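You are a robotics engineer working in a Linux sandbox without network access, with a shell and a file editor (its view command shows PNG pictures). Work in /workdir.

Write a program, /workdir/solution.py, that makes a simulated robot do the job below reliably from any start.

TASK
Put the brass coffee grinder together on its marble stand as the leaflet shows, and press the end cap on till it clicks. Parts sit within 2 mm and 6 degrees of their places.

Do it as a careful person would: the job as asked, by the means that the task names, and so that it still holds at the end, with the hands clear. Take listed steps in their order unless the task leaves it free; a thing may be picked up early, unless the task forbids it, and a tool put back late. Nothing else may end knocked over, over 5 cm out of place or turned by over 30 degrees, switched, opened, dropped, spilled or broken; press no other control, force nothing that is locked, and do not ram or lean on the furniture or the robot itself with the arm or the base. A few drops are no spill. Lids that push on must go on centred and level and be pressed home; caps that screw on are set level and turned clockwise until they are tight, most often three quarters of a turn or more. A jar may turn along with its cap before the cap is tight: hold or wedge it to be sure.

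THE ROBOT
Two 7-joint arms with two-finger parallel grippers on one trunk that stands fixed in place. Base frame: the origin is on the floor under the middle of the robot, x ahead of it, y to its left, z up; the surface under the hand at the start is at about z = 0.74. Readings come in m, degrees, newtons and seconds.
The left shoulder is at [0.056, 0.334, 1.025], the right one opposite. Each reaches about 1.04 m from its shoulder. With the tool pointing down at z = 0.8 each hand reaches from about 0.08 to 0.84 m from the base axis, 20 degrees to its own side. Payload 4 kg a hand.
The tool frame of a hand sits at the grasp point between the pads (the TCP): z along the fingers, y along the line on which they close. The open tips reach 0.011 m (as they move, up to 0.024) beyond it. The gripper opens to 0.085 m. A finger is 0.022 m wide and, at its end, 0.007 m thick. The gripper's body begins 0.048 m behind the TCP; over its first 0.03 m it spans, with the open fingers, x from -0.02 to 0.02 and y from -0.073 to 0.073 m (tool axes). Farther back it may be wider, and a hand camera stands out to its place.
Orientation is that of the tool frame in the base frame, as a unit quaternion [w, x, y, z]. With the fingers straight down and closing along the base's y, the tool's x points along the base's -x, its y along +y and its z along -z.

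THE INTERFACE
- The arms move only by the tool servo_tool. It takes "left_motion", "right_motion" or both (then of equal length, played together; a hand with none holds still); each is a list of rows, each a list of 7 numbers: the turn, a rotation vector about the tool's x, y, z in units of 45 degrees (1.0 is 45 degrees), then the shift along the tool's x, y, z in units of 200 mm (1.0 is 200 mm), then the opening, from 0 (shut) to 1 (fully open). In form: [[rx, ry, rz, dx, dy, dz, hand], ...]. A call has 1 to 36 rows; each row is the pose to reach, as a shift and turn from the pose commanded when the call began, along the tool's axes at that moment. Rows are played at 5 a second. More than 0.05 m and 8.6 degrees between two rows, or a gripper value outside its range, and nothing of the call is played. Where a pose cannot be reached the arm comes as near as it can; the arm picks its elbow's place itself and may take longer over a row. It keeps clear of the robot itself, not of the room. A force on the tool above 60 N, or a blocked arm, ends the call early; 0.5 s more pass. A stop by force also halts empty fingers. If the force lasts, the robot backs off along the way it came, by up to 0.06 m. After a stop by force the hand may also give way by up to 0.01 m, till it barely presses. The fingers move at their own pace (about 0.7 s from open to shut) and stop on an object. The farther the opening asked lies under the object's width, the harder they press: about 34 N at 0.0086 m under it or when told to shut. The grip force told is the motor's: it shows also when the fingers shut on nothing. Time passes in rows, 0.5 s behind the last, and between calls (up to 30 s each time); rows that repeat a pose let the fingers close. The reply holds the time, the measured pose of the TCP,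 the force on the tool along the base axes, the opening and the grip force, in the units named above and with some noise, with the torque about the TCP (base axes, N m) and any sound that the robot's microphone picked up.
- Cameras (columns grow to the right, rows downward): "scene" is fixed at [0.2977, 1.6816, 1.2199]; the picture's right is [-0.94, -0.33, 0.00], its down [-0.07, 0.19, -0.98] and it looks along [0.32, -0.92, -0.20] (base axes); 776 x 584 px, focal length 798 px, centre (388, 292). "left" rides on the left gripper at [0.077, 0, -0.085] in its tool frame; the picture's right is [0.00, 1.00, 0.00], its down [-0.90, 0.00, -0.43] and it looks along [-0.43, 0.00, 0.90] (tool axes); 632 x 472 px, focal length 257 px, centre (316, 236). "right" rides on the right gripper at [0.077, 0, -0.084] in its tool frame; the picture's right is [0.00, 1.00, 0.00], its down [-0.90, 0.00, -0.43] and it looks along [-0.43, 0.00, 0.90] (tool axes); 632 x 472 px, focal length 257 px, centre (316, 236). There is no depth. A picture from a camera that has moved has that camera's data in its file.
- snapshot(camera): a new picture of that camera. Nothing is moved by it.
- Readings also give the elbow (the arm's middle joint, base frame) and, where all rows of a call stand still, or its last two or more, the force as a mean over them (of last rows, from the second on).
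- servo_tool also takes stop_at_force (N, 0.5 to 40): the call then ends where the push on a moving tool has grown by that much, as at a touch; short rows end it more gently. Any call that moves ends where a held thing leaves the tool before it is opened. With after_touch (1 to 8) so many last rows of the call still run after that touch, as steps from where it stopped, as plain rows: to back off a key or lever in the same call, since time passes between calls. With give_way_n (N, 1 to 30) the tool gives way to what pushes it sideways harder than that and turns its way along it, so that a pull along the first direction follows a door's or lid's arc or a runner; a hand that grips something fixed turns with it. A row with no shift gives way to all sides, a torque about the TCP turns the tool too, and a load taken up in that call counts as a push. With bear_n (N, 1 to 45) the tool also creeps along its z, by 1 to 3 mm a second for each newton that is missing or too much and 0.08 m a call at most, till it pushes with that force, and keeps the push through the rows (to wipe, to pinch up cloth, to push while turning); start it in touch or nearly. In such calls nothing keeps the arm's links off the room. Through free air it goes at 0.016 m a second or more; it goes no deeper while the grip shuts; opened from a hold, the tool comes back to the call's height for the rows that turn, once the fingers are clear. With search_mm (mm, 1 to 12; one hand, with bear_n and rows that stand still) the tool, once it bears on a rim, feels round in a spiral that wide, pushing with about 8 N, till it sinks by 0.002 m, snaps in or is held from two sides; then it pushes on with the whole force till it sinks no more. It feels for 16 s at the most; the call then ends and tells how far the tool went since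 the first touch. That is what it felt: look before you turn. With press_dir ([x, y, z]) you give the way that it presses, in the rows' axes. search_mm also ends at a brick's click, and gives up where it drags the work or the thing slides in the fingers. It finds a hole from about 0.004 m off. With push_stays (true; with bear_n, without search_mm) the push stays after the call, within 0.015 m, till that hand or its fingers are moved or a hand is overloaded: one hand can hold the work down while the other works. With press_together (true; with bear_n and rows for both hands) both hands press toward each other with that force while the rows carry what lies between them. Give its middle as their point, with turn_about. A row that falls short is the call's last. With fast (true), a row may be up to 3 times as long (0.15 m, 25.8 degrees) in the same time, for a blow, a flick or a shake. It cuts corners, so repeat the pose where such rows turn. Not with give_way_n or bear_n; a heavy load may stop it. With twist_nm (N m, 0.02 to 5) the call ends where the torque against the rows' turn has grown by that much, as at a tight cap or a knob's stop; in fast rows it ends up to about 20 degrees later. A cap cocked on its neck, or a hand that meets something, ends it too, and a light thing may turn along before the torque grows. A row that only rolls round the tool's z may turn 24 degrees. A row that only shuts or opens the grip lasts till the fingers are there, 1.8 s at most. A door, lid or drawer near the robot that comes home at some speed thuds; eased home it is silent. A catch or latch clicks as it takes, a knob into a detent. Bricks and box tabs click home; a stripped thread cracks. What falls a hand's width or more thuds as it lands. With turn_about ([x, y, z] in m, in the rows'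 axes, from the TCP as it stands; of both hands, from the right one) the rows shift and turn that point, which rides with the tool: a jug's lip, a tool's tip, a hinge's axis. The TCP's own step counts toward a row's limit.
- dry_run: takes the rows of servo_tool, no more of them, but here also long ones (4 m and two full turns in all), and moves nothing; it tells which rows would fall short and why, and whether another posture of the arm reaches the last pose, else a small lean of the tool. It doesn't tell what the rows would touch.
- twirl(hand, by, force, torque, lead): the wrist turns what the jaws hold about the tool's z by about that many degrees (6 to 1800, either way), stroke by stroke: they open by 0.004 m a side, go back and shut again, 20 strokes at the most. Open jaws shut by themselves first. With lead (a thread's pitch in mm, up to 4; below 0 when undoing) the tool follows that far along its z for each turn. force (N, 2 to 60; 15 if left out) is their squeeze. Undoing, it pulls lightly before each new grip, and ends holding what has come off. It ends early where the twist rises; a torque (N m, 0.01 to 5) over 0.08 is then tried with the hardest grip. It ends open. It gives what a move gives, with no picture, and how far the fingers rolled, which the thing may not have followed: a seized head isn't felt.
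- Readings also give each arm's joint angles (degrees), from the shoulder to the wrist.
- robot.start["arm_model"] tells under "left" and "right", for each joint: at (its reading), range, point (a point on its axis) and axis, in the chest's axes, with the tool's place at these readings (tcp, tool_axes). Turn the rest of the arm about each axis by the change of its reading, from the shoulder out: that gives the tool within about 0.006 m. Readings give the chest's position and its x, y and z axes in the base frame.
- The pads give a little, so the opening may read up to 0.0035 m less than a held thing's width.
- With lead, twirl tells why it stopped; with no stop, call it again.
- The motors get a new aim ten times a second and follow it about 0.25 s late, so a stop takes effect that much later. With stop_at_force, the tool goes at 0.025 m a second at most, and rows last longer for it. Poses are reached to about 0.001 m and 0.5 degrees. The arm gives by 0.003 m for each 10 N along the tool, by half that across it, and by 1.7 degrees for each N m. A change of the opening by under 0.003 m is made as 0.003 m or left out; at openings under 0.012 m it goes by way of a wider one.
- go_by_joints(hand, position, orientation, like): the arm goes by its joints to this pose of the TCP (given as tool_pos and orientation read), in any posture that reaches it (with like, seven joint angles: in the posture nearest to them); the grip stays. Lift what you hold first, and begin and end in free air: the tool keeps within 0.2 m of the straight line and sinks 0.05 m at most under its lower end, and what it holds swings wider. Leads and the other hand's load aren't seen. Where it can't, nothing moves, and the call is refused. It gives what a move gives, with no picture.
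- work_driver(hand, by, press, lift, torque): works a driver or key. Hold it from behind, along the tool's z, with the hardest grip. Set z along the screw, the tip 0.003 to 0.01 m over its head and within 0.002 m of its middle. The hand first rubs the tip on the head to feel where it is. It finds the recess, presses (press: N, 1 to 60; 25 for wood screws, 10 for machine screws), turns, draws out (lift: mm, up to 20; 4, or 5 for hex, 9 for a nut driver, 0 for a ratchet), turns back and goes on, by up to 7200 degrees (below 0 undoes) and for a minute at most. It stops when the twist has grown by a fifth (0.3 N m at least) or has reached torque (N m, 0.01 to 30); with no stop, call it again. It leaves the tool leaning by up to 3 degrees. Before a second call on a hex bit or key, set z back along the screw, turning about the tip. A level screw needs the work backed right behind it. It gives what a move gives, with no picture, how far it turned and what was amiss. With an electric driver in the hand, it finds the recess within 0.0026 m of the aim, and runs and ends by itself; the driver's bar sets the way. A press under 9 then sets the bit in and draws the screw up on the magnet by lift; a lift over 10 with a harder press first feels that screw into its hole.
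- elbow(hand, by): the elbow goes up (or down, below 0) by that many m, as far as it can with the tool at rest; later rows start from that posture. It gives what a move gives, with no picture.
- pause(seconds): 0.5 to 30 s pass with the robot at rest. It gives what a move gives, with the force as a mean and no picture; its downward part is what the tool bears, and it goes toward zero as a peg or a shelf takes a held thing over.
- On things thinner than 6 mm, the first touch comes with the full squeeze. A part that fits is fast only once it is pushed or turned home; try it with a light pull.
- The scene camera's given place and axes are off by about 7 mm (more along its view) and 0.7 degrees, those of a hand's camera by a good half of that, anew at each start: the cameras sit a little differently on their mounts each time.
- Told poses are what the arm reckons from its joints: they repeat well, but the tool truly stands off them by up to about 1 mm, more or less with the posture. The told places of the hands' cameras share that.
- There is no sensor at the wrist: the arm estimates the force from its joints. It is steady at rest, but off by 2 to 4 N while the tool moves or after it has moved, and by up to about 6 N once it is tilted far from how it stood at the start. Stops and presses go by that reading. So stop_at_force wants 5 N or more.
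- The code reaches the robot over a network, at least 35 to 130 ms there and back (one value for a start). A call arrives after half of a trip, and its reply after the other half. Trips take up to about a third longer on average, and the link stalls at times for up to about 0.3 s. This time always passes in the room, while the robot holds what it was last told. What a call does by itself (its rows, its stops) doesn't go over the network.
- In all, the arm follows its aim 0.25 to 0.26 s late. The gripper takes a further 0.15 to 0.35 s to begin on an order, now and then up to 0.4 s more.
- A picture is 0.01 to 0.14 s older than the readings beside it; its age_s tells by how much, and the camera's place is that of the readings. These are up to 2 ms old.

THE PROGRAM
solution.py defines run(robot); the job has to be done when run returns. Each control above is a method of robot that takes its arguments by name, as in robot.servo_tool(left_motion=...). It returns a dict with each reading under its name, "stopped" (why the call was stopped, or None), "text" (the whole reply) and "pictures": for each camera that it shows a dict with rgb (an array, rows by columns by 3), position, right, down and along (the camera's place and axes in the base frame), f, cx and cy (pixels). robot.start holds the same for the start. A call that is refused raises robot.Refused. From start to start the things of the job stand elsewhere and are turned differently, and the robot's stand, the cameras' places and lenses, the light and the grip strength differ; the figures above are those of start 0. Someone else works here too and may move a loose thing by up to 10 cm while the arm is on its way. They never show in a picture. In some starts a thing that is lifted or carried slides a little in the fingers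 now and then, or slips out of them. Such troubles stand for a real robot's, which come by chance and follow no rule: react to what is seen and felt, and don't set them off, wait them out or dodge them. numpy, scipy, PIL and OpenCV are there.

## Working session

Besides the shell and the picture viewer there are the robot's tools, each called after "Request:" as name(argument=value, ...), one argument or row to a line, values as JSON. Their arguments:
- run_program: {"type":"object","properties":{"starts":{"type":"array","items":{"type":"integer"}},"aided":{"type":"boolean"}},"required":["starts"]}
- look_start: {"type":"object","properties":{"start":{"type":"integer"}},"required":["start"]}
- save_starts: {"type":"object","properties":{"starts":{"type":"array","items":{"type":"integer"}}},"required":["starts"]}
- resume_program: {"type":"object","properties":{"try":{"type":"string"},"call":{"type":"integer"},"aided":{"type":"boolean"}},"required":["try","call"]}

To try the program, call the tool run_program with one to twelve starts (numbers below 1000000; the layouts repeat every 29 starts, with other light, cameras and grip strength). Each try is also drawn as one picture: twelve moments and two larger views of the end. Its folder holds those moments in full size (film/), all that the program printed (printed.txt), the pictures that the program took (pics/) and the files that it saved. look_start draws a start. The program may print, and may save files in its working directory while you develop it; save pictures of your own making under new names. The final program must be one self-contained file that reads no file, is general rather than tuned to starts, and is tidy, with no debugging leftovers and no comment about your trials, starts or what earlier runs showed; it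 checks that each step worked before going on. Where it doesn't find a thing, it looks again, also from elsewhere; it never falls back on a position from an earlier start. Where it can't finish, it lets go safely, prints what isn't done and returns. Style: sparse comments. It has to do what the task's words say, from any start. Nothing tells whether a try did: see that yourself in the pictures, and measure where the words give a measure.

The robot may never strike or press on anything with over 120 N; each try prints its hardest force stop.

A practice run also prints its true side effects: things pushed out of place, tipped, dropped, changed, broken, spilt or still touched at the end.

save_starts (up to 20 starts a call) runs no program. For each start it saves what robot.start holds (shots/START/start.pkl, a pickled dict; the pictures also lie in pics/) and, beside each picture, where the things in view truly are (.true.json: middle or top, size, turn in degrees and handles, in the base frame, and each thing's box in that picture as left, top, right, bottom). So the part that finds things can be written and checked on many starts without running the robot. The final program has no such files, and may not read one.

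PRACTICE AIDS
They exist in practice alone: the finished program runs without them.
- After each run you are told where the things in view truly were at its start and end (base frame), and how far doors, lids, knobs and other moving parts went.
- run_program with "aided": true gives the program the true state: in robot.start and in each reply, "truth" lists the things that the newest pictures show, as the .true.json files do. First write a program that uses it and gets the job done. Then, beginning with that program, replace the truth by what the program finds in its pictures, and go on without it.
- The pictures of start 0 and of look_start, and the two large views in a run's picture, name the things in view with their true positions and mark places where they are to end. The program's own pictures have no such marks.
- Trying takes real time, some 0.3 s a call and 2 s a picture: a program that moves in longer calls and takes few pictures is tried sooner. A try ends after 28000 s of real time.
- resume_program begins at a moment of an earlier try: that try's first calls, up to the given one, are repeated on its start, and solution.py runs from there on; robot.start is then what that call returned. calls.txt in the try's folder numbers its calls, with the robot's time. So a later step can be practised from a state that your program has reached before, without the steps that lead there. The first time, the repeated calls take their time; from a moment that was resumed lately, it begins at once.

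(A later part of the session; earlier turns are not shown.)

```bash
cd /workdir && ls && cat build.sh && wc -l src/*.py && cat src/j_job.py
```

```text
aid.py
base.py
build.sh
dev.py
e1.py
e2.py
ed.py
ex1.py
ex2.py
ex3.py
grip.pkl
kin.py
learn_grip.py
m1.txt
m2.txt
meas.py
mock.py
mont.py
pics
refine.py
runs
shots
solution.py
src
start0
stress.txt
summ.py
t1.py
t10.py
t11.py
t12.py
t13.py
t14.py
t15.py
t16.py
t17.py
t18.py
t19.py
t2.py
t20.py
t21.py
t22.py
t23.py
t24.py
t25.py
t26.py
t27.py
t28.py
t29.py
t3.py
t30.py
t31.py
t32.py
t33.py
t34.py
t35.py
t36.py
t37.py
t38.py
t39.py
t4.py
t40.py
t41.py
t42.py
t43.py
t5.py
t6.py
t7.py
t8.py
t9.py
tab.py
#!/bin/bash
# build.sh [final|log|aided]
cd /workdir
python - "$1" <<'P'
import glob,sys
s='\n\n'.join(open(f).read().strip('\n')+'\n' for f in sorted(glob.glob('src/[a-z]_*.py')))
if sys.argv[1]!='final': s+=f"\n\nAIDED = {sys.argv[1]=='aided'}\n"+open('aid.py').read().replace('@STRESS@',open('stress.txt').read() if sys.argv[1]=='stress' else '{}')
open('solution.py','w').write(s); compile(s,'solution.py','exec'); print(s.count('\n'),'lines')
P
   112 src/a_geom.py
   142 src/b_view.py
   154 src/c_shapes.py
   112 src/d_parts.py
   172 src/e_fit.py
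   119 src/f_arm.py
   267 src/g_rig.py
   228 src/h_plan.py
   228 src/i_find.py
   496 src/j_job.py
  2030 total
LOW_SLANTS = ((20, 35), (30, 25), (20, 50), (35, 10))
HOVER = 0.007
PROBES = np.vstack([0 * EX, 1.4 * MM * toward(np.array([0, 180, 60, 240, 120, 300]))])


class Gauge(Finder):
    """Measures a held part and its seat, with both cameras where it can."""

    def watches(self, arm, target):
        camera = arm.tool @ arm.mount
        return np.linalg.norm(target - camera.p) < 0.31 and angle(target - camera.p, camera.axis) < 26

    def watchers(self, arm, step):
        return [arm] + [self.other(arm)] * bool(self.watches(self.other(arm), self.mouth(step)))

    def mouth(self, step):
        return self.things[STAND].p + np.mean([entry for _, entry in step.guides]) * EZ

    def watch_seat(self, arm, step, seated, postures):
        """Has the other hand's camera look across the seat, if there is room for it."""
        tool, helper, target = seated @ arm.in_hand.inverse(), self.other(arm), self.mouth(step)
        busy = [(tool + self.clear_height(step) * EZ, step.width, postures[0]), (tool, step.wide, postures[2]),
                (tool + -BACK_OFF * tool.axis, step.wide, postures[3])]
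        across = unit(flat(target - tool.to_world(arm.mount.p)))
        sight = unit(target - helper.tool.to_world(helper.mount.p))
        points = np.vstack([self.hand_points(tool, width) for tool, width, _ in busy])
        if not (self.watches(helper, target) and abs(unit(flat(sight)) @ across) < 0.65 and -0.6 < sight[2] < -0.15
                and self.gap(helper.tool, FULL_OPEN, points) > 0.015 and self.apart(helper, helper.q, postures)):
            self.view_from(helper, target, (0.19, 0.23, 0.28), LOW_SLANTS, across, busy)
        elif helper.opening < FULL_OPEN:
            self.grip(helper, FULL_OPEN)

    def fit_held(self, arm, views, reach):
        """The held part's pose and score; it can have slid, or turned between the pads."""
        part, axes, others, expected = arm.held.part, arm.tool.R, self.occluders(), arm.tool @ arm.in_hand
        pivot = arm.in_hand.to_local(EZ * 0.015)
        free = np.vstack([freedom([2, 0.5, 2], [1, 5], 1, axes), freedom(0, 0, 6 * (part is CRANK), expected.R)])
        shifts, options = grid((reach, 0, reach), 0.6, axes), []
        for degrees in (0, -3, 3, -6, 6, -11, 11, -17, 17)[:5 if reach < 5 else None]:
            turned = moved(expected, np.r_[0, 0, 0, np.radians(degrees) * axes[:, 1]], expected.to_world(pivot))
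            scores = slide(views, [(part, turned)], shifts, others) * (1 - 0.006 * abs(degrees))
            scores *= 1 - 0.03 * np.linalg.norm(shifts, axis=1) / MM
            options.append((scores.max(), turned + shifts[scores.argmax()]))
        pose = fit(views, part, best_of(options)[1], free, others, (2.5, 2, 1.5), pivot, expected)
        return pose, max(support(views, part, pose, others), default=0)

    def measure_hold(self, arm):
        expected, view = arm.tool @ arm.in_hand, self.look(arm)
        pose, score = self.fit_held(arm, [view], reach=8)
        self.note('hold', round(score, 2), (pose.p - expected.p) @ arm.tool.R * 1000, np.degrees(rotvec(pose.R @ expected.R.T)) @ arm.tool.R)
        if score > 0.25:
            arm.in_hand = arm.tool.inverse() @ pose
        return view

    def tell_bearing_side(self, arm, view):
        """A bearing's two sides differ but little; one that has fallen may lie on either."""
        part, shifts, options = arm.held.part, grid((2, 2, 1), 0.5), []
        for side in (Pose(), Pose(part.height * EZ, spin(EX, 180))):
            pose = arm.tool @ arm.in_hand @ side
            pose = pose + shifts[slide([view], [(part, pose)], shifts).argmax()]
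            pose = fit([view], part, pose, freedom(1, 2), reaches=(2, 1.5, 1.5))
            bias = (0.005 if part in self.dropped else 0.06) * (pose.tilt < 90)
            options.append((sum(support([view], part, pose)) + bias, side))
        self.note('side', [round(float(score), 3) for score, _ in options])
        arm.in_hand = arm.in_hand @ best_of(options)[1]

    def register(self, view, level, others):
        """How far from its known place a view shows the assembly near a level, and how clearly."""
        items = [(part, self.things[part]) for part in [STAND] + self.placed if part is not CRANK]
        items = [(part, pose) for part, pose in items if pose.p[2] + part.height > level - 0.07]
        shifts = grid((7, 7, 3), 1)
        scores = slide([view], items, shifts, others) * (1 - shifts ** 2 @ [1, 1, 4] / 0.02 ** 2)
        shifts = shifts[scores.argmax()] + grid((1, 1, 0.7), 0.33)
        scores = slide([view], items, shifts, others, 0.5) * (1 - shifts ** 2 @ [1, 1, 4] / 0.02 ** 2)
        return shifts[scores.argmax()], scores.max()

    def find_mouth(self, view, guide, level, others):
        """Where a view shows the guide's axis at a level; None where it doesn't show the assembly."""
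        shift, score = self.register(view, level, others)
        pose, shifts, slender = self.things[guide] + shift, grid((2, 2, 0), 0.5), guide is SPINDLE
        pivot = (level - self.things[guide].p[2]) * EZ
        scores = slide([view], [(guide, pose)], shifts, others) * (1 - (shifts ** 2).sum(1) / 0.005 ** 2)
        free = freedom([1, 1, 0.1], 0.3 * slender, 5 * slender)
        mouth = fit([view], guide, pose + shifts[scores.argmax()], free, others, (2, 1.5), pivot, pose).to_world(pivot)
        self.note('  mouth', shift * 1000, round(score, 2), (mouth - pose.to_world(pivot)) * 1000)
        return mouth if score > 0.2 else None

    def compare(self, arm, step, guide, entry):
        """Sees where the guide's mouth is and, from that, where the held part is. Returns the seat."""
        level, expected = self.things[STAND].p[2] + entry, arm.tool @ arm.in_hand
        others, seen = self.occluders() + [(step.part, expected)], []
        for watcher in self.watchers(arm, step):
            view = self.look(watcher)
            mouth = self.find_mouth(view, guide, level, others)
            if mouth is not None:
                seen.append((view, mouth))
        if not seen:
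            raise StandMoved(f"the seat of the {step.part.name} is not to be seen")
        mouth = seen[0][1]
        held, score = self.fit_held(arm, [view.shifted(mouth - own) for view, own in seen], reach=4)
        self.note('  held', round(score, 2), (held.p - expected.p) * 1000)
        if score > 0.2:
            arm.in_hand = arm.tool.inverse() @ held
        return mouth + (step.seat - entry) * EZ

    def inspect(self, arm, step):
        """How far a part that is let go is over its seat, tilted and turned; None where it isn't seen."""
        part, others, views = step.part, self.occluders(), []
        seated = self.things[part]
        for watcher in self.watchers(arm, step):
            view = self.look(watcher)
            shift, clearness = self.register(view, seated.p[2], others)
            views += [view.shifted(-shift)] * int(clearness > 0.2)
        shifts, options = grid((0.7, 0.7, 7), 0.7) + 5 * MM * EZ, []
        for yaw in np.arange(-30, 31, 3) if part is CRANK else [0]:
            pose = Pose(seated.p, seated.R @ spin(EZ, yaw) @ spin(EY, 4 * (part is CRANK)))
            scores = slide(views, [(part, pose)], shifts, others) * (1 - 20 * np.abs(shifts[:, 2]))
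            options.append((scores.max(), pose + shifts[scores.argmax()]))
        free = freedom([0.7, 0.7, 3], 3, 4 * (part is CRANK))
        pose = fit(views, part, best_of(options)[1], free, others, (3, 2, 1.5), 0 * EZ)
        score = max(support(views, part, pose, others), default=0)
        self.note('  inspect', len(views), round(score, 2), (pose.p - seated.p) * 1000, round(pose.tilt, 1), round(bearing(pose.R[:, 0]), 1))
        if score > 0.28:
            return pose.p[2] - seated.p[2], pose.tilt, wrap(bearing(pose.R[:, 0]) - bearing(seated.R[:, 0]))
        return None


class Job(Gauge):
    def close_on(self, arm, grip, grasp, pose):
        tool = pose @ grasp
        self.move(arm, tool + -0.022 * tool.axis)
        left = self.feel(arm, tool, force=8, step=0.005)
        if left < 3 * MM:
            self.grip(arm, 0)
        if left >= 3 * MM or abs(arm.width - grip.width + MM) > 3.5 * MM:
            self.note('grasp', left, arm.width)
            self.grip(arm, grip.wide)
            self.move(arm, arm.tool + -BACK_OFF * arm.tool.axis)
            raise Trouble(f"the fingers did not close on the {grip.part.name}")
        arm.held, arm.in_hand = grip, arm.tool.inverse() @ pose
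        arm.in_hand.p[1] -= arm.in_hand.to_world(grip.at + grip.band.mean() * EZ)[1]
        self.forget(grip.part)

    def let_go(self, arm, way=BACK_OFF):
        grip, arm.held = arm.held, None
        self.grip(arm, grip.width + 0.014)
        self.move(arm, arm.tool + -way * arm.tool.axis, step=0.02)

    def lift(self, arm, step, least=0.0):
        """Raises the hand by so much at least; over the stand, till its part is clear of what stands there."""
        if self.over_stand((arm.tool @ arm.in_hand).p):
            least = max(least, step.seat + self.clear_height(step) + 0.012 - self.height(arm))
        self.move(arm, arm.tool + least * EZ, step=0.012)

    def fetch(self, step):
        """Picks the part up and returns the hand; None where the part has fallen right onto its seat."""
        for _ in range(5):
            pose = self.locate(step.part)
            if np.linalg.norm(pose.p - self.seat(step).p) < 3 * MM and pose.tilt < 5:
                self.remember(step.part, Pose(self.seat(step).p, spin(EZ, -90)))
                self.placed.append(step.part)
                return None
            plan = self.plan_grasp(step, pose)
            if plan is None:
                self.shove(step.part, pose)
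                continue
            arm, grip, grasp, near, posture = plan
            self.note('plan', step.part.name, arm.name, grip is step, round(angle(grasp.axis, -EZ)), posture.round())
            self.tried.append((arm, near.R))
            arm.opening = grip.wide
            self.make_room(arm, near, pose @ grasp, pose @ grasp + 0.04 * EZ)
            self.travel(arm, near, posture)
            seen = self.confirm(step.part, arm)
            if seen and np.linalg.norm(seen.p - pose.p) < 0.008 and angle(seen.axis, pose.axis) < 8:
                if step.part is not CRANK:
                    seen = Pose(seen.p, swing(pose.axis, seen.axis) @ pose.R)
                self.close_on(arm, grip, grasp, seen)
                self.lift(arm, step, 0.04)
                view = self.measure_hold(arm)
                if step.part in (BLACK, COPPER):
                    self.tell_bearing_side(arm, view)
                return arm
        raise Trouble(f"the {step.part.name} is never where it was last seen")

    def shove(self, part, pose):
        try:
            if self.over_stand(pose.p):
                raise Trouble(f"the {part.name} hangs where it cannot be grasped")
            arm, path, posture = self.shoving(part, pose)
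            self.note('shove', part.name, arm.name, (path[2].p - path[1].p) * 1000, round(angle(path[0].axis, -EZ)))
            seen = self.approach(arm, part, path, posture)
            if seen and self.feel(arm, path[1] + flat(seen.p - pose.p), step=0.005) < 3 * MM:
                self.feel(arm, path[2] + flat(seen.p - pose.p), force=10, step=0.005)
                self.last_seen[part] = seen.p + (path[2].p - path[1].p)
            self.move(arm, arm.tool + -BACK_OFF * arm.tool.axis)
        finally:
            self.forget(part)

    def approach(self, arm, shape, path, posture):
        """Goes to the start of a path and shuts the fingers; returns the thing's pose if it is still there."""
        arm.opening, pose = FULL_OPEN, self.things[shape]
        self.make_room(arm, *path)
        self.travel(arm, path[0], posture)
        seen = self.confirm(shape, arm)
        self.grip(arm, 0)
        return seen if seen and np.linalg.norm(seen.p - pose.p) < 0.008 else None

    def hand_over(self, giver, step):
        """Passes the part to the other hand in a grasp that will do for the seat; returns that hand, or None."""
        way, taker = self.passing(step, self.takeovers(step), giver, giver.held, giver.in_hand), self.other(giver)
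        if way is None:
            return None
        _, grasp, pose, giving, taking = way
        self.note('handover', giver.name, round(angle(grasp.axis, -EZ)), giving.round(), taking.round())
        taker.opening = step.wide
        self.travel(giver, pose @ giver.in_hand.inverse(), giving)
        self.measure_hold(giver)
        self.travel(taker, pose @ (grasp + -2 * BACK_OFF * grasp.axis), taking)
        self.move(taker, giver.tool @ giver.in_hand @ (grasp + -0.04 * grasp.axis))
        self.check_hold(giver)
        pose, score = self.fit_held(giver, [self.look(taker)], reach=4)
        self.note('offered', round(score, 2), (pose.p - (giver.tool @ giver.in_hand).p) * 1000)
        self.close_on(taker, step, grasp, pose if score > 0.25 else giver.tool @ giver.in_hand)
        self.let_go(giver, 2 * BACK_OFF)
        self.check_hold(taker)
        self.measure_hold(taker)
        return taker

    def put_down(self, arm):
        grip = arm.held
        way = self.resting(self.free_spots(grip, arm.tool.p)[:60:6], arm, grip, arm.in_hand)
        if way is None:
            raise Trouble(f"there is no place to put the {grip.part.name} down")
        _, pose, postures = way
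        self.make_room(arm, pose @ arm.in_hand.inverse())
        self.travel(arm, (pose + 0.04 * EZ) @ arm.in_hand.inverse(), postures[0])
        self.measure_hold(arm)
        self.feel(arm, pose @ arm.in_hand.inverse())
        self.remember(grip.part, arm.tool @ arm.in_hand)
        self.dropped.add(grip.part)
        self.let_go(arm)

    def height(self, arm):
        """How far the held part's foot is over the stand's."""
        return (arm.tool @ arm.in_hand).p[2] - self.things[STAND].p[2]

    def push(self, arm, depth):
        """Pushes straight down, ever harder, till the tool has sunk so far or something clicks; then eases off."""
        start, aim = arm.tool.p, arm.tool.p
        for _ in range(32):
            if self.clicked or arm.tool.p[2] < start[2] - depth or arm.force[2] > 50:
                break
            shift = 0.7 * flat(start - arm.tool.p) - 2 * MM * EZ
            aim = aim + shift
            if self.servo(arm, arm.rows([arm.tool + shift], 0.01, 2))["stopped"]:
                aim = arm.tool.p
                break
            self.note('   push', (arm.tool.p - start) * 1000, arm.force)
        self.servo(arm, arm.rows([arm.tool + (arm.tool.p - aim)], 0.004, 2))
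        self.note('   eased', (arm.tool.p - start) * 1000, arm.force)
        self.check_hold(arm)

    def holding(self, arm, seated, height):
        """The tool pose that has the part in line with its seat, at a height over the stand's foot."""
        return (seated + (height - arm.held.seat) * EZ) @ arm.in_hand.inverse()

    def align(self, arm, seated, guide, entry):
        """Hovers over the guide's mouth until the part is in line with it; returns the seated pose."""
        for look in range(3):
            seated = Pose(self.compare(arm, arm.held, guide, entry), seated.R)
            held, goal = arm.tool @ arm.in_hand, self.holding(arm, seated, entry + 0.004)
            self.note('align', guide.name, (held.p - seated.p - (entry - arm.held.seat) * EZ) * 1000, round(held.tilt, 1))
            if look and np.linalg.norm(flat(held.p - seated.p)) < 0.6 * MM and held.tilt < 1.5:
                break
            self.move(arm, goal)
            if np.linalg.norm(flat(goal.p - arm.tool.p)) > 0.35 * MM:
                self.move(arm, goal)
            self.note('  moved', (arm.tool.p - goal.p) * 1000)
        return seated

    def enter(self, arm, tries, entry):
        """Dips the part at one seated pose after another till it goes in; returns that pose, or None."""
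        for k, seated in enumerate(tries):
            if k:
                self.move(arm, arm.tool + 0.003 * EZ)
                self.move(arm, self.holding(arm, seated, entry + 0.003))
            goal = self.holding(arm, seated, max(entry - 0.0045, arm.held.seat + arm.held.drop))
            self.feel(arm, goal, step=0.002)
            self.note('entered', k, round((self.height(arm) - entry) * 1000, 1), (arm.tool.p - goal.p) * 1000)
            if self.height(arm) < entry - 2.2 * MM:
                return seated
        return None

    def lower(self, arm, step, seated):
        """Brings the part down from guide to guide, as far as it goes; returns the seated pose."""
        self.clicked, home = False, step.seat + step.drop
        for guide, entry in step.guides:
            if self.height(arm) > entry:
                if self.feel(arm, self.holding(arm, seated, entry + HOVER), step=0.005) > 3 * MM:
                    return seated
                aligned = self.align(arm, seated, guide, entry)
                seated = self.enter(arm, [aligned + probe for probe in PROBES], entry)
                if seated is None:
                    return aligned
        if step.part is CRANK:
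            turned = [Pose(seated.p, seated.R @ spin(EZ, yaw)) for yaw in (0, 16, -16, 32, -32, 45)]
            self.enter(arm, turned, SQUARE)
        self.feel(arm, self.holding(arm, seated, home), step=0.002)
        self.note('lowered', round((self.height(arm) - step.seat) * 1000, 1), arm.force)
        if step.part is CAP or self.height(arm) > home + 1.5 * MM:
            self.push(arm, self.height(arm) - home + (2.5 if step.part is CAP else 1) * MM)
            self.note('pushed', round((self.height(arm) - step.seat) * 1000, 1), arm.force)
        return seated

    def insert(self, arm, step):
        way = arm.held is step and self.seating(arm, step, arm.in_hand)
        if not way:
            taker = self.hand_over(arm, step)
            way, arm = taker and self.seating(taker, step, taker.in_hand), taker or arm
        if not way:
            return self.put_down(arm)
        _, seated, postures = way
        seated, clear = seated + -step.drop * EZ, self.clear_height(step)
        self.watch_seat(arm, step, seated, postures)
        self.make_room(arm, *[(seated + rise * EZ) @ arm.in_hand.inverse() for rise in (0, clear / 2)])
        self.travel(arm, (seated + (clear + 0.012) * EZ) @ arm.in_hand.inverse(), postures[0])
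        self.measure_hold(arm)
        self.move(arm, (seated + (clear + 0.005) * EZ) @ arm.in_hand.inverse())
        try:
            self.settle(arm, step, seated)
        except Trouble:
            if not arm.held:
                self.grip(arm, step.width + 0.014)
            self.lift(arm, step)
            raise

    def settle(self, arm, step, seated):
        """Sets the part on its seat and lets go; where it stays high, lifts it a little and tries again."""
        for attempt in range(4):
            seated = self.lower(arm, step, seated)
            if self.height(arm) < step.seat + step.drop + (4 if step.part is CAP else 1.8) * MM:
                grasp, released = arm.in_hand.inverse(), arm.tool @ arm.in_hand
                self.remember(step.part, Pose(self.seat(step).p, seated.R))
                self.let_go(arm)
                seen = self.inspect(arm, step)
                if seen is None:
                    self.lose(step.part, seated.p)
                    raise Trouble(f"the {step.part.name} is not to be seen on its seat")
                high, tilt, _ = seen
                if step.part is CAP or (high < 2.5 * MM and tilt < 8) or attempt > 1:
                    self.placed.append(step.part)
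                    if step.part in (CRANK, CAP):
                        self.aim_crank(arm)
                    return
                self.close_on(arm, step, grasp, Pose(seated.p + high * EZ, released.R))
            above = [entry for _, entry in step.guides if entry > self.height(arm) - 0.004]
            self.move(arm, arm.tool + (min(above, default=self.height(arm)) + HOVER - self.height(arm)) * EZ, step=0.01)
            self.measure_hold(arm)
        raise Trouble(f"the {step.part.name} does not go down on its seat")

    def aim_crank(self, arm):
        """Where the crank points amiss, leads its knob round between loose fingers, on past its play, and back."""
        knob, loose, play, way = SPARE_GRIPS[CRANK], 0.003, 12.0, 0
        for _ in range(4):
            seen = self.inspect(arm, CRANK_STEP)
            if seen is None:
                break
            yaw = seen[2]
            if abs(yaw) < 2.5:
                return
            seated, play, way = self.things[CRANK], np.clip(play - way * yaw, 0, 20), -np.sign(yaw)
            poses = [Pose(seated.p, spin(EZ, t) @ seated.R) for t in (*np.linspace(yaw, way * play, 5), 0)]
            grasps = [Pose(knob.at + 0.012 * EZ - fingertip(knob.width) * R[:, 2], R)
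                      for R in (leaning(heading, lean) for heading in (0, 180) for lean in (0, 25, 50))]
            paths = [[poses[0] @ (grasp + -BACK_OFF * grasp.axis)] + [pose @ grasp for pose in poses] for grasp in grasps]
            arm, path, posture = self.easiest(paths, knob.wide, self.obstacles(CRANK))
            self.note('aim', arm.name, yaw, play, round(angle(path[0].axis, -EZ)))
            arm.opening = knob.wide
            self.make_room(arm, *path)
            self.travel(arm, path[0], posture)
            if self.feel(arm, path[1], step=0.005) < 3 * MM:
                self.grip(arm, knob.width + loose)
                self.move(arm, *path[2:], step=0.003)
                self.grip(arm, knob.wide)
            self.move(arm, arm.tool + -BACK_OFF * arm.tool.axis, step=0.02)
        print("The crank may still point amiss.")

    def press_cap(self):
        """Presses on the cap with shut fingertips."""
        top = self.things[CAP].to_world((CAP.height + fingertip(0)) * EZ)
        paths = [[Pose(top + rise * EZ, leaning(heading, 0)) for rise in (0.04, 0.015)] for heading in HEADINGS]
        arm, path, posture = self.easiest(paths, 0, self.obstacles())
        arm.opening = 0
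        self.make_room(arm, *path)
        self.travel(arm, path[0], posture)
        self.feel(arm, Pose(top, path[0].R))
        self.push(arm, arm.tool.p[2] - top[2] + 2.5 * MM)
        self.move(arm, path[0])

    def fit_part(self, step):
        self.tried = []
        for attempt in range(12):
            try:
                self.level_stand()
                arm = next((a for a in self.arms if a.held), None)
                if arm and attempt % 3 == 2:
                    self.put_down(arm)
                elif arm := arm or self.fetch(step):
                    self.insert(arm, step)
            except Trouble as trouble:
                print("Trying again:", trouble)
                if isinstance(trouble, StandMoved):
                    self.forget(STAND)
            if step.part in self.placed:
                return
        raise Trouble(f"the {step.part.name} could not be fitted")

    def level_stand(self):
        """Draws a stand that rests on the board's edge wholly onto the board, or off it, by its recess."""
        for attempt in range(5):
            stand = self.locate(STAND)
            depth, outward = self.board_edge(stand.p)
            if self.placed or (stand.tilt < 2 and not -STAND.radius + MM < depth < 0.012):
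                for arm in self.arms:
                    arm.middle = stand.p[1]
                return self.remember(STAND, Pose([*stand.p[:2], self.ground(stand.p)]))
            for arm in self.arms:
                if arm.held:
                    self.put_down(arm)
            ends = [stand.p + (depth - goal) * outward for goal in (0.015, -STAND.radius - 0.005 - 0.002 * attempt)]
            points = self.obstacles(STAND, BOARD)[:, :2]
            costs = [np.linalg.norm(end - stand.p) + (np.linalg.norm(points - end[:2], axis=1).min() < 0.066)
                     for end in ends]
            self.note('drag', stand.p * 1000, stand.tilt, depth, costs)
            self.drag_stand(stand, ends[int(np.argmin(costs))])
        raise Trouble("the stand does not stand level")

    def drag_stand(self, stand, end):
        way, tip = unit(flat(end - stand.p)), fingertip(0)
        first = stand.to_world(0.019 * EZ)
        last = np.r_[end[:2], self.ground(end) + (0.019 if self.ground(end) > TABLE else 0.024)] + 0.0165 * way
        tools = [Pose(first - tip * R[:, 2], R) for R in (leaning(h, lean) for lean in (0, 10) for h in HEADINGS)]
        paths = [[tool + 0.06 * EZ, tool, tool + (last - first)] for tool in tools]
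        self.forget(STAND)  # it goes along, so it is not in the way
        arm, path, posture = self.easiest(paths, 0, self.obstacles())
        self.remember(STAND, stand)
        seen = self.approach(arm, STAND, path, posture)
        if seen and self.feel(arm, path[1] + (seen.p - stand.p), step=0.005) < 3 * MM:
            aim = arm.tool.p
            for _ in range(4):
                aim = aim + (path[2].p - arm.tool.p)
                left = self.feel(arm, path[2], force=20)
                self.note('dragged', left, arm.force)
                if left < 1.5 * MM or np.linalg.norm(aim - arm.tool.p) > 0.02:
                    break
            self.move(arm, arm.tool + (arm.tool.p - aim) + -0.005 * way)
            self.remember(STAND, Pose(np.r_[end[:2], self.ground(end)]))
        if seen:
            self.move(arm, arm.tool + 0.07 * EZ)
            self.grip(arm, FULL_OPEN)
            self.confirm(STAND, arm)

    def work(self):
        self.survey()
        for step in STEPS:
            self.fit_part(step)
        for _ in range(2):
            if not self.clicked:
                self.press_cap()
        if not self.clicked:
            raise Trouble("the end cap has not clicked")

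    def withdraw(self, arm):
        """Puts down what the hand holds, on a free spot or else right below, and takes the hand clear."""
        with contextlib.suppress(Trouble):
            if arm.held:
                self.put_down(arm)
        with contextlib.suppress(Trouble):
            if arm.held:
                self.feel(arm, arm.tool + (TABLE - arm.tool.p[2]) * EZ)
                self.let_go(arm)
        with contextlib.suppress(Trouble):
            arm.opening = 0 if arm.held else FULL_OPEN
            self.park(arm)


def run(robot):
    job = Job(robot)
    try:
        job.work()
    except Trouble as trouble:
        missing = [step.part.name for step in STEPS if step.part not in job.placed]
        print(f"Not finished: {trouble}. Parts not fitted: {', '.join(missing) or 'none'}.")
    finally:
        for arm in job.arms:
            job.withdraw(arm)
```

```bash
cd /workdir && cat src/a_geom.py src/b_view.py src/c_shapes.py src/d_parts.py
```

```text
"""Assembles the brass coffee grinder on its marble stand.

Each hand camera is calibrated on its own fingers. Parts are found by colour and measured by
fitting their outlines; one hand sets a part while both cameras compare it with its seat.
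"""
import contextlib
import copy
import functools
import itertools

import cv2
import numpy as np
from scipy.spatial import ConvexHull, cKDTree
from scipy.spatial.transform import Rotation

MM = 0.001
EX, EY, EZ = np.eye(3)
CORNERS = np.array(list(itertools.product((-1, 1), repeat=3)))
HEADINGS = np.arange(-180, 180, 15)
TOOL_DOWN = np.diag([-1.0, 1.0, -1.0])


class Trouble(Exception):
    """A step did not work."""


class StandMoved(Trouble):
    """The stand is not where it was last seen."""


def unit(v):
    return v / (np.linalg.norm(v, axis=-1, keepdims=True) + 1e-12)


def turn(rotvec):
    return Rotation.from_rotvec(rotvec).as_matrix()


def rotvec(R):
    return Rotation.from_matrix(R).as_rotvec()


def spin(axis, degrees):
    return turn(np.multiply.outer(np.radians(degrees), axis))


def angle(a, b):
    return float(np.degrees(np.arccos(np.clip(unit(a) @ unit(b), -1, 1))))


def swing(a, b):
    """The shortest turn that takes direction a to direction b."""
    axis = np.cross(a, b)
    return spin(unit(axis) if np.linalg.norm(axis) > 1e-9 else EX, angle(a, b))


def bearing(v):
    return float(np.degrees(np.arctan2(v[1], v[0])))


def wrap(degrees, period=360):
    return (degrees + period / 2) % period - period / 2


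def ramp(x, low, high):
    return np.clip((x - low) / (high - low), 0, 1)


def flat(v):
    return v * [1, 1, 0]


def toward(heading):
    return spin(EZ, heading) @ EX


def leaning(heading, lean):
    """Tool axes with the fingers leaning out toward the heading, the camera behind them."""
    return spin(EZ, heading) @ spin(EY, -lean) @ TOOL_DOWN


class Pose:
    def __init__(self, p=(0, 0, 0), R=np.eye(3)):
        self.p, self.R = np.array(p, float), np.array(R, float)

    def __matmul__(self, other):
        return Pose(self.to_world(other.p), self.R @ other.R)

    def __add__(self, shift):
        return Pose(self.p + shift, self.R)

    def inverse(self):
        return Pose(-self.p @ self.R, self.R.T)

    def to_world(self, points):
        return points @ self.R.T + self.p

    def to_local(self, points):
        return (points - self.p) @ self.R

    def blend(self, other, t):
        return Pose(self.p + t * (other.p - self.p), self.R @ turn(t * rotvec(self.R.T @ other.R)))

    @property
    def axis(self):
        return self.R[:, 2]

    @property
    def tilt(self):
        return angle(self.axis, EZ)


# Pictures and outline fitting

class View:
    """A picture with its camera's pose and whatever of the hands hides things in it."""

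    def __init__(self, picture, camera, hands=()):
        self.rgb = np.ascontiguousarray(picture["rgb"][..., :3])
        self.f = picture["f"]
        self.centre = np.array([picture["cx"], picture["cy"]]) - 0.5
        self.camera, self.hands = camera, list(hands)
        self.smooth = cv2.GaussianBlur(self.rgb.astype(np.float32), (0, 0), 0.6)
        self.fields, self.painted = {0: self.edge_field()}, {}

    def shifted(self, shift):
        """The view with its camera, and the hand that bears it, moved."""
        view = copy.copy(self)
        view.camera = self.camera + shift
        view.hands = [(tool + shift * self.rides_on(tool), width) for tool, width in self.hands]
        view.__dict__.pop("hand_range", None)
        return view

    def rides_on(self, tool):
        return np.linalg.norm(tool.to_local(self.camera.p) - MOUNT.p) < 0.03

    def edge_field(self):
        """Edge direction as a doubled angle, of length one on a clear edge."""
        mix = np.array([[0.35, 0.4, 0.25], [1.2, -1.2, 0], [0.4, 0.6, -1.0]], np.float32)
        level = cv2.GaussianBlur(self.smooth, (0, 0), 4) + 12
        gx = cv2.Scharr(self.smooth, -1, 1, 0, scale=1 / 32) / level @ mix.T
        gy = cv2.Scharr(self.smooth, -1, 0, 1, scale=1 / 32) / level @ mix.T
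        xx, yy, xy = (gx * gx).sum(2), (gy * gy).sum(2), (gx * gy).sum(2)
        nearby = cv2.GaussianBlur(cv2.dilate(xx + yy, np.ones((3, 3))), (0, 0), 1.0)
        return np.dstack([xx - yy, 2 * xy]) / (nearby + 0.04 ** 2)[..., None]

    def field(self, blur):
        if blur not in self.fields:
            self.fields[blur] = cv2.GaussianBlur(self.fields[0], (0, 0), blur)
        return self.fields[blur]

    def pixel_rays(self):
        rows, columns = np.indices(self.rgb.shape[:2])
        return self.rays(np.dstack([columns, rows]))

    def hand_range(self):
        """For each pixel, how far away a hand blocks the view."""
        ranges = np.full(self.rgb.shape[:2], 9.0, np.float32)
        for tool, width in self.hands:
            eye, (centres, halves) = tool.to_local(self.camera.p), hand_boxes(width)
            own = self.rides_on(tool)
            for centre, half in list(zip(centres, halves + (0.3 if own else 0.7) * MM))[:12 if own else None]:
                corners = tool.to_world(centre + half * CORNERS)
                if self.camera.to_local(corners)[:, 2].max() > 0:
                    uv = np.clip(self.project(corners), 0, 1000).astype(int)
                    window = np.s_[uv[:, 1].min():uv[:, 1].max() + 2, uv[:, 0].min():uv[:, 0].max() + 2]
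                    enter, leave = box_span(eye, self.pixel_rays[window] @ tool.R, centre, half)
                    ranges[window] = np.minimum(ranges[window], np.where((enter < leave) & (leave > 0), enter, 9))
        return ranges

    def paints(self):
        """How much each pixel looks like each material, taking the table as the neutral colour."""
        r, g, b = np.moveaxis(np.log(self.smooth + 6), 2, 0)
        colour = np.dstack([r - g, g - b, (r + g + b) / 3])
        ground = self.on_level(self.project(self.camera.p + self.pixel_rays[::6, ::6]), TABLE)
        table = (np.abs(ground[..., :2] - [0.62, 0]) < [0.27, 0.6]).all(-1) & (self.hand_range[::6, ::6] > 1)
        colour -= np.median(colour[::6, ::6][table | (table.sum() < 50)], 0)
        red, yellow, light = np.moveaxis(colour, 2, 0)
        vivid, hue = ramp(np.hypot(red, yellow), 0.15, 0.4), np.degrees(np.arctan2(yellow, red))

        def hued(middle, spread):
            return vivid * np.exp(-(wrap(hue - middle) / spread) ** 4)

        warm, grey = hued(40, 75), ramp(-red - yellow, -0.05, 0.35) * ramp(-red - yellow, 0.9, 0.6)
        dark = ramp(-light, -0.3, 1.5) * (1 - warm)
        return {"gold": hued(85, 32), "copper": hued(30, 24), "red": hued(-12, 22), "dark": dark,
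                "blue": hued(-115, 40) * ramp(-red - yellow, 0.5, 0.8), "vivid": vivid * (1 - hued(-125, 30)),
                "light": light, "grey": grey, "white": grey * ramp(light, -0.9, -0.3)}

    def paint(self, mix):
        """A mix of paints and a weight that is zero on the hands, premultiplied."""
        key = tuple(mix.items())
        if key not in self.painted:
            free = (self.hand_range > 1).astype(np.float32)
            mixed = sum(share * self.paints[name] for name, share in key)
            self.painted[key] = np.dstack([mixed * free, free]).astype(np.float32)
        return self.painted[key]

    def project(self, points):
        d = self.camera.to_local(points)
        return d[..., :2] / np.maximum(d[..., 2:], 1e-3) * self.f + self.centre

    def rays(self, uv):
        d = (np.asarray(uv, float) - self.centre) / self.f
        return unit(np.concatenate([d, np.ones_like(d[..., :1])], -1) @ self.camera.R.T)

    def on_level(self, uv, z):
        d = self.rays(uv)
        return self.camera.p + d * ((z - self.camera.p[2]) / np.minimum(d[..., 2:], -1e-3))

    def frames(self, uv, margin=3):
        return ((uv > margin) & (uv < np.array(self.rgb.shape[1::-1]) - margin)).all(-1)

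    def edge_strength(self, uv, normals, blur=0):
        e = sample(self.field(blur), uv)
        nx, ny = normals[..., 0], normals[..., 1]
        return e[..., 0] * (nx * nx - ny * ny) + e[..., 1] * (2 * nx * ny)

    def nearest_edges(self, uv, normals, reach):
        """For each point, the offset along its normal to a like edge, and that edge's strength."""
        steps = np.arange(-reach - 0.5, reach + 0.75, 0.5)
        s = self.edge_strength(uv[:, None] + steps[:, None] * normals[:, None], normals[:, None])
        mid = s[:, 1:-1]
        peaks = np.where((mid >= s[:, :-2]) & (mid >= s[:, 2:]), mid, 0)
        k = (peaks * np.exp(-(steps[1:-1] / reach) ** 2)).argmax(1)
        i = np.arange(len(uv))
        before, after = s[i, k], s[i, k + 2]
        vertex = 0.25 * (before - after) / np.minimum(before + after - 2 * mid[i, k], -1e-6)
        return steps[k + 1] + np.clip(vertex, -0.25, 0.25), np.clip(peaks[i, k], 0, 1)


def sample(image, uv):
    grid = np.ascontiguousarray(uv.reshape(len(uv) if uv.ndim > 2 else 1, -1, 2), np.float32)
    return cv2.remap(image, grid, None, cv2.INTER_LINEAR).reshape(uv.shape[:-1] + image.shape[2:])


def normals_of(uv, uv_ahead):
    return unit(uv_ahead - uv)[..., ::-1] * [1, -1]


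def robust_step(J, offsets, weights, scale, pull):
    """One least-squares step in units of the prior's spread; pull is the way back to the prior."""
    step = np.zeros(J.shape[1])
    for k in (2.0, 1.4, 1.0):
        w = weights / (1 + ((offsets - J @ step) / (k * scale)) ** 2)
        w = w / (4 * scale) ** 2
        H = (J.T * w) @ J + np.eye(len(step))
        step = np.linalg.solve(H, (J.T * w) @ offsets + pull)
    return step


# Shapes, given in mm

class Lathe:
    """A solid of revolution; its (radius, height) profile runs anticlockwise."""
    CELL = 0.2 * MM

    def __init__(self, profile, painted=(), at=(0, 0, 0)):
        self.profile, self.at = np.array(profile, float) * MM, np.array(at, float) * MM
        self.painted = np.array(painted, float).reshape(-1, 2) * MM
        self.sides = np.roll(self.profile, -1, 0) - self.profile
        self.faces = unit(self.sides)[:, ::-1] * [1, -1]
        radius, (low, high) = self.profile[:, 0].max(), (self.profile[:, 1].min(), self.profile[:, 1].max())
        self.centre = self.at + [0, 0, (low + high) / 2]
        self.half = np.array([radius, radius, (high - low) / 2])
        self.section = np.zeros((int(high / self.CELL) + 4, int(radius / self.CELL) + 3), np.uint8)
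        cv2.fillPoly(self.section, [np.round(self.profile / self.CELL + [0, 1]).astype(np.int32)], 1)
        self.section = cv2.erode(self.section, np.ones((3, 3)))

    def contains(self, points):
        d = (points - self.at) / self.CELL
        row = np.clip(d[..., 2] + 1.5, 0, self.section.shape[0] - 1).astype(int)
        column = np.minimum(np.hypot(d[..., 0], d[..., 1]) + 0.5, self.section.shape[1] - 1).astype(int)
        return self.section[row, column] > 0

    def outside(self, point):
        """How far a point is outside the solid's bounding cylinder."""
        d = point - self.centre
        return max(np.hypot(*d[:2]) - self.half[0], abs(d[2]) - self.half[2])

    def outline(self, eye, spacing):
        """Points, tangents and weights of the rims and flanks that may show from the eye."""
        eye = eye - self.at
        reach, azimuth = np.hypot(*eye[:2]) + 1e-9, np.arctan2(eye[1], eye[0])
        rims = [(v, self.faces[i - 1], self.faces[i]) for i, v in enumerate(self.profile) if v[0] > 0]
        rims += [(v, EX[:2], EX[:2]) for v in self.painted]
        out = []
        for (r, z), a, b in rims:
            phi = np.linspace(0, 2 * np.pi, 2 * int(np.pi * r / spacing + 5), endpoint=False)
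            ahead, above = reach * np.cos(phi) - r, eye[2] - z
            front_a, front_b = a[0] * ahead + a[1] * above > 0, b[0] * ahead + b[1] * above > 0
            crease = 0.6 if a @ b > 0.999 else 0.5 * np.sqrt(min(1, 1 - a @ b))
            weight = np.where(front_a & front_b, crease, 1.0 * (front_a != front_b))
            c, s = np.cos(phi + azimuth), np.sin(phi + azimuth)
            out.append(np.c_[r * c, r * s, z + 0 * c, -s, c, 0 * c, weight])
        for (r, z), side, face in zip(self.profile, self.sides, self.faces):
            count = int(np.hypot(*side) / spacing + 0.5)
            cosine = (r - face[1] * (eye[2] - z) / face[0]) / reach if abs(face[0]) > 0.05 else 2
            if count and abs(cosine) < 1 and r + side[0] / 2 > 0:
                t = (np.arange(count)[:, None] + 0.5) / count
                for phi in azimuth + np.arccos(cosine) * np.array([-1, 1]):
                    plane = np.array([[np.cos(phi), np.sin(phi), 0], EZ])
                    out.append(np.c_[([r, z] + t * side) @ plane, np.tile(unit(side) @ plane, (count, 1)), 1 + 0 * t])
        out = np.vstack(out)
        out[:, :3] += self.at
        return out

    def hull(self, spacing):
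        """Points on the outer faces and rims."""
        out = []
        for start, side, face in zip(self.profile, self.sides, self.faces):
            steps = np.linspace(0, 1, int(np.hypot(*side) / spacing + 2))[:, None]
            for r, z in start + steps * side if face[0] > -0.01 else []:
                phi = np.linspace(0, 2 * np.pi, int(2 * np.pi * r / spacing + 4), endpoint=False)
                out.append(np.c_[r * np.cos(phi), r * np.sin(phi), z + 0 * phi])
        return np.unique(np.vstack(out).round(6), axis=0) + self.at


class Block:
    def __init__(self, low, high):
        low, high = np.array(low, float) * MM, np.array(high, float) * MM
        self.centre, self.half = (low + high) / 2, np.abs(high - low) / 2

    def contains(self, points):
        return (np.abs(points - self.centre) < self.half - 0.2 * MM).all(-1)

    def outside(self, point):
        return (np.abs(point - self.centre) - self.half).max()

    def outline(self, eye, spacing):
        out = []
        for k, sa, sb in itertools.product(range(3), (-1, 1), (-1, 1)):
            along, a, b = np.eye(3)[k], np.eye(3)[k - 1] * sa, np.eye(3)[k - 2] * sb
            middle = self.centre + (a + b) * self.half
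            fronts = int((eye - middle) @ a > 0) + int((eye - middle) @ b > 0)
            count = max(1, int(2 * self.half[k] / spacing))
            t = (2 * np.arange(count)[:, None] + 1) / count - 1
            out.append(np.c_[middle + t * along * self.half, np.tile(along, (count, 1)), (0, 1, 0.5)[fronts] + 0 * t])
        return np.vstack(out)

    def hull(self, spacing):
        return box_edges(self.centre, self.half, spacing)


def box_edges(centre, half, spacing):
    """Points along the edges of a box."""
    out = []
    for k in range(3):
        spans = [np.linspace(-1, 1, int(2 * half[k] / spacing + 2)) if i == k else (-1, 1) for i in range(3)]
        out.append(np.array(list(itertools.product(*spans))))
    return centre + half * np.vstack(out)


def box_gap(points, centres, halves, far=0.05):
    """The least distance between points and boxes, negative inside, and no more than far."""
    low, high = (centres - halves).min(0) - far, (centres + halves).max(0) + far
    d = np.abs(points[((points > low) & (points < high)).all(1), None] - centres) - halves
    depth = d.max(2)
    d = d[depth < min(far, max(0, depth.min(initial=far)) * 1.8 + 1e-9)]
    return (np.linalg.norm(np.maximum(d, 0), axis=1) + np.minimum(d.max(1), 0)).min(initial=far)


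def box_span(origin, directions, centre, half):
    """Where rays enter and leave a box, in lengths of their directions."""
    inverse = 1 / np.where(np.abs(directions) < 1e-9, 1e-9, directions)
    a, b = (centre - half - origin) * inverse, (centre + half - origin) * inverse
    return np.minimum(a, b).max(-1), np.maximum(a, b).min(-1)


class Shape:
    """A part in its own frame: z up its axis, the origin at its foot.

    paint: the mix of colours it shows; tip: another mix for its last solid;
    mark: a mix that is stronger at one height on its wall than at another.
    """

    def __init__(self, name, *solids, paint=None, tip=None, mark=None):
        self.name, self.solids, self.mark = name, solids, mark
        self.radius = solids[0].half[0]
        self.height = max(s.centre[2] + s.half[2] for s in solids)
        self.hull = np.vstack([s.hull(4 * MM) for s in solids])
        self.middle = (self.hull.min(0) + self.hull.max(0)).round(3) / 2
        self.reach = np.linalg.norm(self.hull - self.middle, axis=1).max()
        self.boxes = np.array([s.centre for s in solids]), np.array([s.half for s in solids])
        pieces = [h[ConvexHull(h).vertices] for h in (s.hull(7 * MM) for s in solids)]
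        self.patches = [(paint, pieces[:-1]), (tip, pieces[-1:])] if tip else [(paint, pieces)]

    def hides(self, points, eye):
        hidden = np.zeros(len(points), bool)
        rays = unit(eye - points)
        for solid in self.solids:
            enter, leave = box_span(points, rays, solid.centre, solid.half)
            enter = np.maximum(enter, 0.4 * MM)
            met = np.flatnonzero((leave > enter) & ~hidden)
            if len(met):
                t = enter[met, None] + (leave - enter)[met, None] * np.linspace(0, 1, 40) ** 1.5
                hidden[met] = solid.contains(points[met, None] + t[..., None] * rays[met, None]).any(1)
        return hidden

    def outline(self, eye, spacing):
        out = np.vstack([s.outline(eye, spacing) for s in self.solids])
        out = out[out[:, 6] > 0.1]
        return out[~self.hides(out[:, :3], eye)]


WALL = 22.65


def bearing_solids(bore):
    rim = Lathe([(16, 0), (18.2, 0), (19.2, 1), (19.2, 6), (WALL, 6), (WALL, 12), (19.2, 12), (19.2, 15.2),
                 (18.4, 16), (16, 16)])
    return rim, Lathe([(bore, 0), (7.5, 0), (7.5, 16), (bore + 1.4, 16), (bore, 14.6)])


STAND = Shape("marble stand", Lathe(
    [(0, 0), (62, 0), (62, 27), (59.5, 30), (25.3, 30), (23.4, 28), (23.4, 12), (0, 12)]), paint=dict(white=1))
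CUP = Shape("cup", Lathe(
    [(0, 0), (21, 0), (WALL, 2.5), (WALL, 50), (20, 50), (20, 3), (0, 3)], painted=[(WALL, 23.5), (WALL, 44.5)]),
    paint=dict(gold=0.8, blue=1.2), mark=(dict(blue=0.4), 35, 15))
BLACK = Shape("black bearing", *bearing_solids(3.6), paint=dict(dark=1.4))
SPINDLE = Shape("spindle", Lathe([(0, 0), (1.8, 0), (3, 1.2), (3, 14), (13, 14), (6, 34), (4, 35), (0, 35)]), Lathe(
    [(0, 35), (4, 35), (4, 126), (2.5, 126), (2.5, 147.2), (1.8, 148), (0, 148)]),
    Block((-2.8, -2.8, 126), (2.8, 2.8, 138.5)), paint=dict(grey=1.5, dark=0.4))
RING = Shape("burr ring", Lathe(
    [(20, 0), (WALL, 0), (WALL, 18), (18.8, 18), (18.8, 24), (14.5, 24), (10.5, 18), (14.5, 3.5), (20, 3.5)]),
    paint=dict(grey=0.9, dark=0.8))
BARREL = Shape("barrel", Lathe([(20, 0), (WALL, 0), (WALL, 62), (20, 62)]),
               paint=dict(gold=0.9, blue=-2), mark=(dict(light=0.4), 27, 35))
COPPER = Shape("copper bearing", *bearing_solids(4.6), paint=dict(copper=1.2))
LID = Shape("lid", Lathe(
    [(20, 0), (WALL, 0), (WALL, 4.5), (20.4, 10.6), (14.9, 15.5), (8, 19.2), (8, 21), (4.5, 21), (4.5, 15),
     (20, 6)]), paint=dict(gold=1, blue=-2))
COLLAR = Shape("red collar", Lathe([(5.7, 0), (9.2, 0), (9.2, 8), (5.7, 8), (4.5, 6.8), (4.5, 1.2)]),
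               paint=dict(red=1.2))
CRANK = Shape("crank", Lathe([(3.1, 0), (8.9, 0), (8.9, 12), (3.1, 12)]), Block((7, -5, 0.5), (72, 5, 3)),
              Lathe([(0, 3), (5, 3), (8, 9.6), (8, 24.2), (4.5, 29), (0, 29)], at=(65, 0, 0)),
              paint=dict(gold=0.9), tip=dict(dark=0.8))
CAP = Shape("end cap", Lathe([(2.6, 0), (7.6, 0), (7.6, 13), (3.8, 18), (0, 18), (0, 10), (2.6, 10)]),
            paint=dict(dark=1.5))
ORDER = [STAND, CUP, BLACK, SPINDLE, RING, BARREL, COPPER, LID, COLLAR, CRANK, CAP]
BOARD = Shape("board", Block((-165, -415, 0), (165, 415, 12)))
HOLDER = Shape("holder", Lathe([(3.5, 0), (16, 0), (16, 15), (3.5, 15)]))
HOLDER_ON_BOARD = Pose([-0.015, -0.16, BOARD.height])
TABLE = 0.74
FULL_OPEN = 0.085


class Grip:
    """A place to hold a part by, in mm: its width over a band of heights, on an axis at x.

    period: after how many degrees the part looks the same; 0 for a round one.
    """

    def __init__(self, part, width, band, x=0, period=0):
        self.part, self.period = part, period
        self.width, self.band, self.at = width * MM, np.array(band) * MM, x * MM * EX
        self.wide = min(FULL_OPEN, self.width + 0.026)


class Step(Grip):
    """How a part is held on its way and where it goes. Seats and entries count from the stand's foot.

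    lowest: how far down the part the pads may reach; guides: what it slides on or into, each with the
    height at which its foot enters; drop: how far over its seat it is let go; lean: the best for the hand.
    """

    def __init__(self, part, width, band, lowest, seat, guides, drop=0.5, period=0, lean=30):
        super().__init__(part, width, band, period=period)
        self.lowest, self.seat, self.drop, self.lean = lowest * MM, seat * MM, drop * MM, lean
        self.guides = [(guide, entry * MM) for guide, entry in guides]


TIP, SQUARE = (SPINDLE, 206), 194 * MM
STEPS = [
    Step(CUP, 46, (24, 50), 20, 12, [(STAND, 30)]),
    Step(BLACK, 46, (6, 12), 4.5, 56, [(CUP, 62)], drop=2),
    Step(SPINDLE, 8, (70, 110), 60, 58, [(BLACK, 72)], period=90, lean=45),
    Step(RING, 46, (0, 18), 1.5, 68, [(BLACK, 72)]),
    Step(BARREL, 46, (20, 58), 10, 86, [(RING, 92)], lean=45),
    Step(COPPER, 46, (6, 12), 4.5, 142, [TIP, (BARREL, 148)], drop=2),
    Step(LID, 46, (0, 4.5), -0.1, 154, [TIP, (COPPER, 158)], lean=0),
    Step(COLLAR, 18.6, (0, 8), 1, 175, [TIP]),
    Step(CRANK, 18, (0, 12), 1, 184, [TIP], period=360),
    Step(CAP, 15.6, (0, 13), 5.5, 197, [TIP], drop=0, lean=0)]
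CRANK_STEP = STEPS[-2]
SPARE_GRIPS = {SPINDLE: Grip(SPINDLE, 8, (38, 58)), CRANK: Grip(CRANK, 16, (10, 24), x=65, period=360)}

# Straight edges of one open finger and the palm, in the tool frame
FINGER_EDGES = np.array([
    [[-11, 42.5, 7.5], [-11, 42.5, -25.5]], [[6.6, 42.5, 11], [-4.6, 42.5, 11]],
    [[9.47, 42.83, 9.25], [9.72, 49.45, 9.03]], [[11, 48.75, 5.8], [11, 48.88, -25.2]],
    [[11, 43.7, 6.3], [11, 43.7, -25.3]], [[11, 44.7, -26.45], [11, 48.9, -26.5]],
    [[16.66, 28.71, -49.53], [17.2, 19.45, -60.34]], [[17.05, 37.7, -57.06], [16.96, 30.33, -65.72]],
    [[10.11, 8.02, -48.29], [10.19, 14.97, -48.32]], [[10.3, 0.6, -50.29], [10.13, 5.81, -48.84]],
    [[11.84, 73.19, -42.65], [11.91, 71.8, -53.08]]]) * MM
MOUNT = Pose([0.0768, 0, -0.0845], spin(EY, -25.46) @ spin(EZ, 90))


def fingertip(width):
    """How far the pads reach beyond the TCP at this opening."""
    return np.sqrt(0.0572 ** 2 - (width / 2 - 0.005) ** 2) - 0.0322


def hand_boxes(width):
    """The hand as boxes in the tool frame (centres, half sizes); the first two are the pads."""
    y, z = width / 2 / MM, fingertip(width) / MM
    finger = [(-11, 11, y, y + 7, z - 37.5, z), (-8, 8, y + 7, y + 13, z - 38, z - 4),
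              (-19.5, 19.5, y + 1, y + 16, z - 52, z - 37), (-14, 14, y + 10, y + 32, z - 60, z - 38),
              (-19.5, 19.5, 0.5 * y + 3, 0.7 * y + 42, -92, z - 52)]
    boxes = [b for x0, x1, y0, y1, z0, z1 in finger for b in ((x0, x1, y0, y1, z0, z1), (x0, x1, -y1, -y0, z0, z1))]
    boxes += [(-11, 11, -30, 30, -70, -48), (-19.5, 19.5, -40, 40, -100, -66), (-38, 38, -38, 38, -200, -100),
              (-45, 45, -45, 45, -330, -200), (-53, -30, -18, 18, -119, -83), (30, 76, -46, 46, -166, -140),
              (30, 70, -5, 5, -124, -100), (66, 97, -12, 12, -113, -82)]
    boxes = np.array(boxes).reshape(-1, 3, 2) * MM
    return boxes.mean(2), (boxes[..., 1] - boxes[..., 0]) / 2
```

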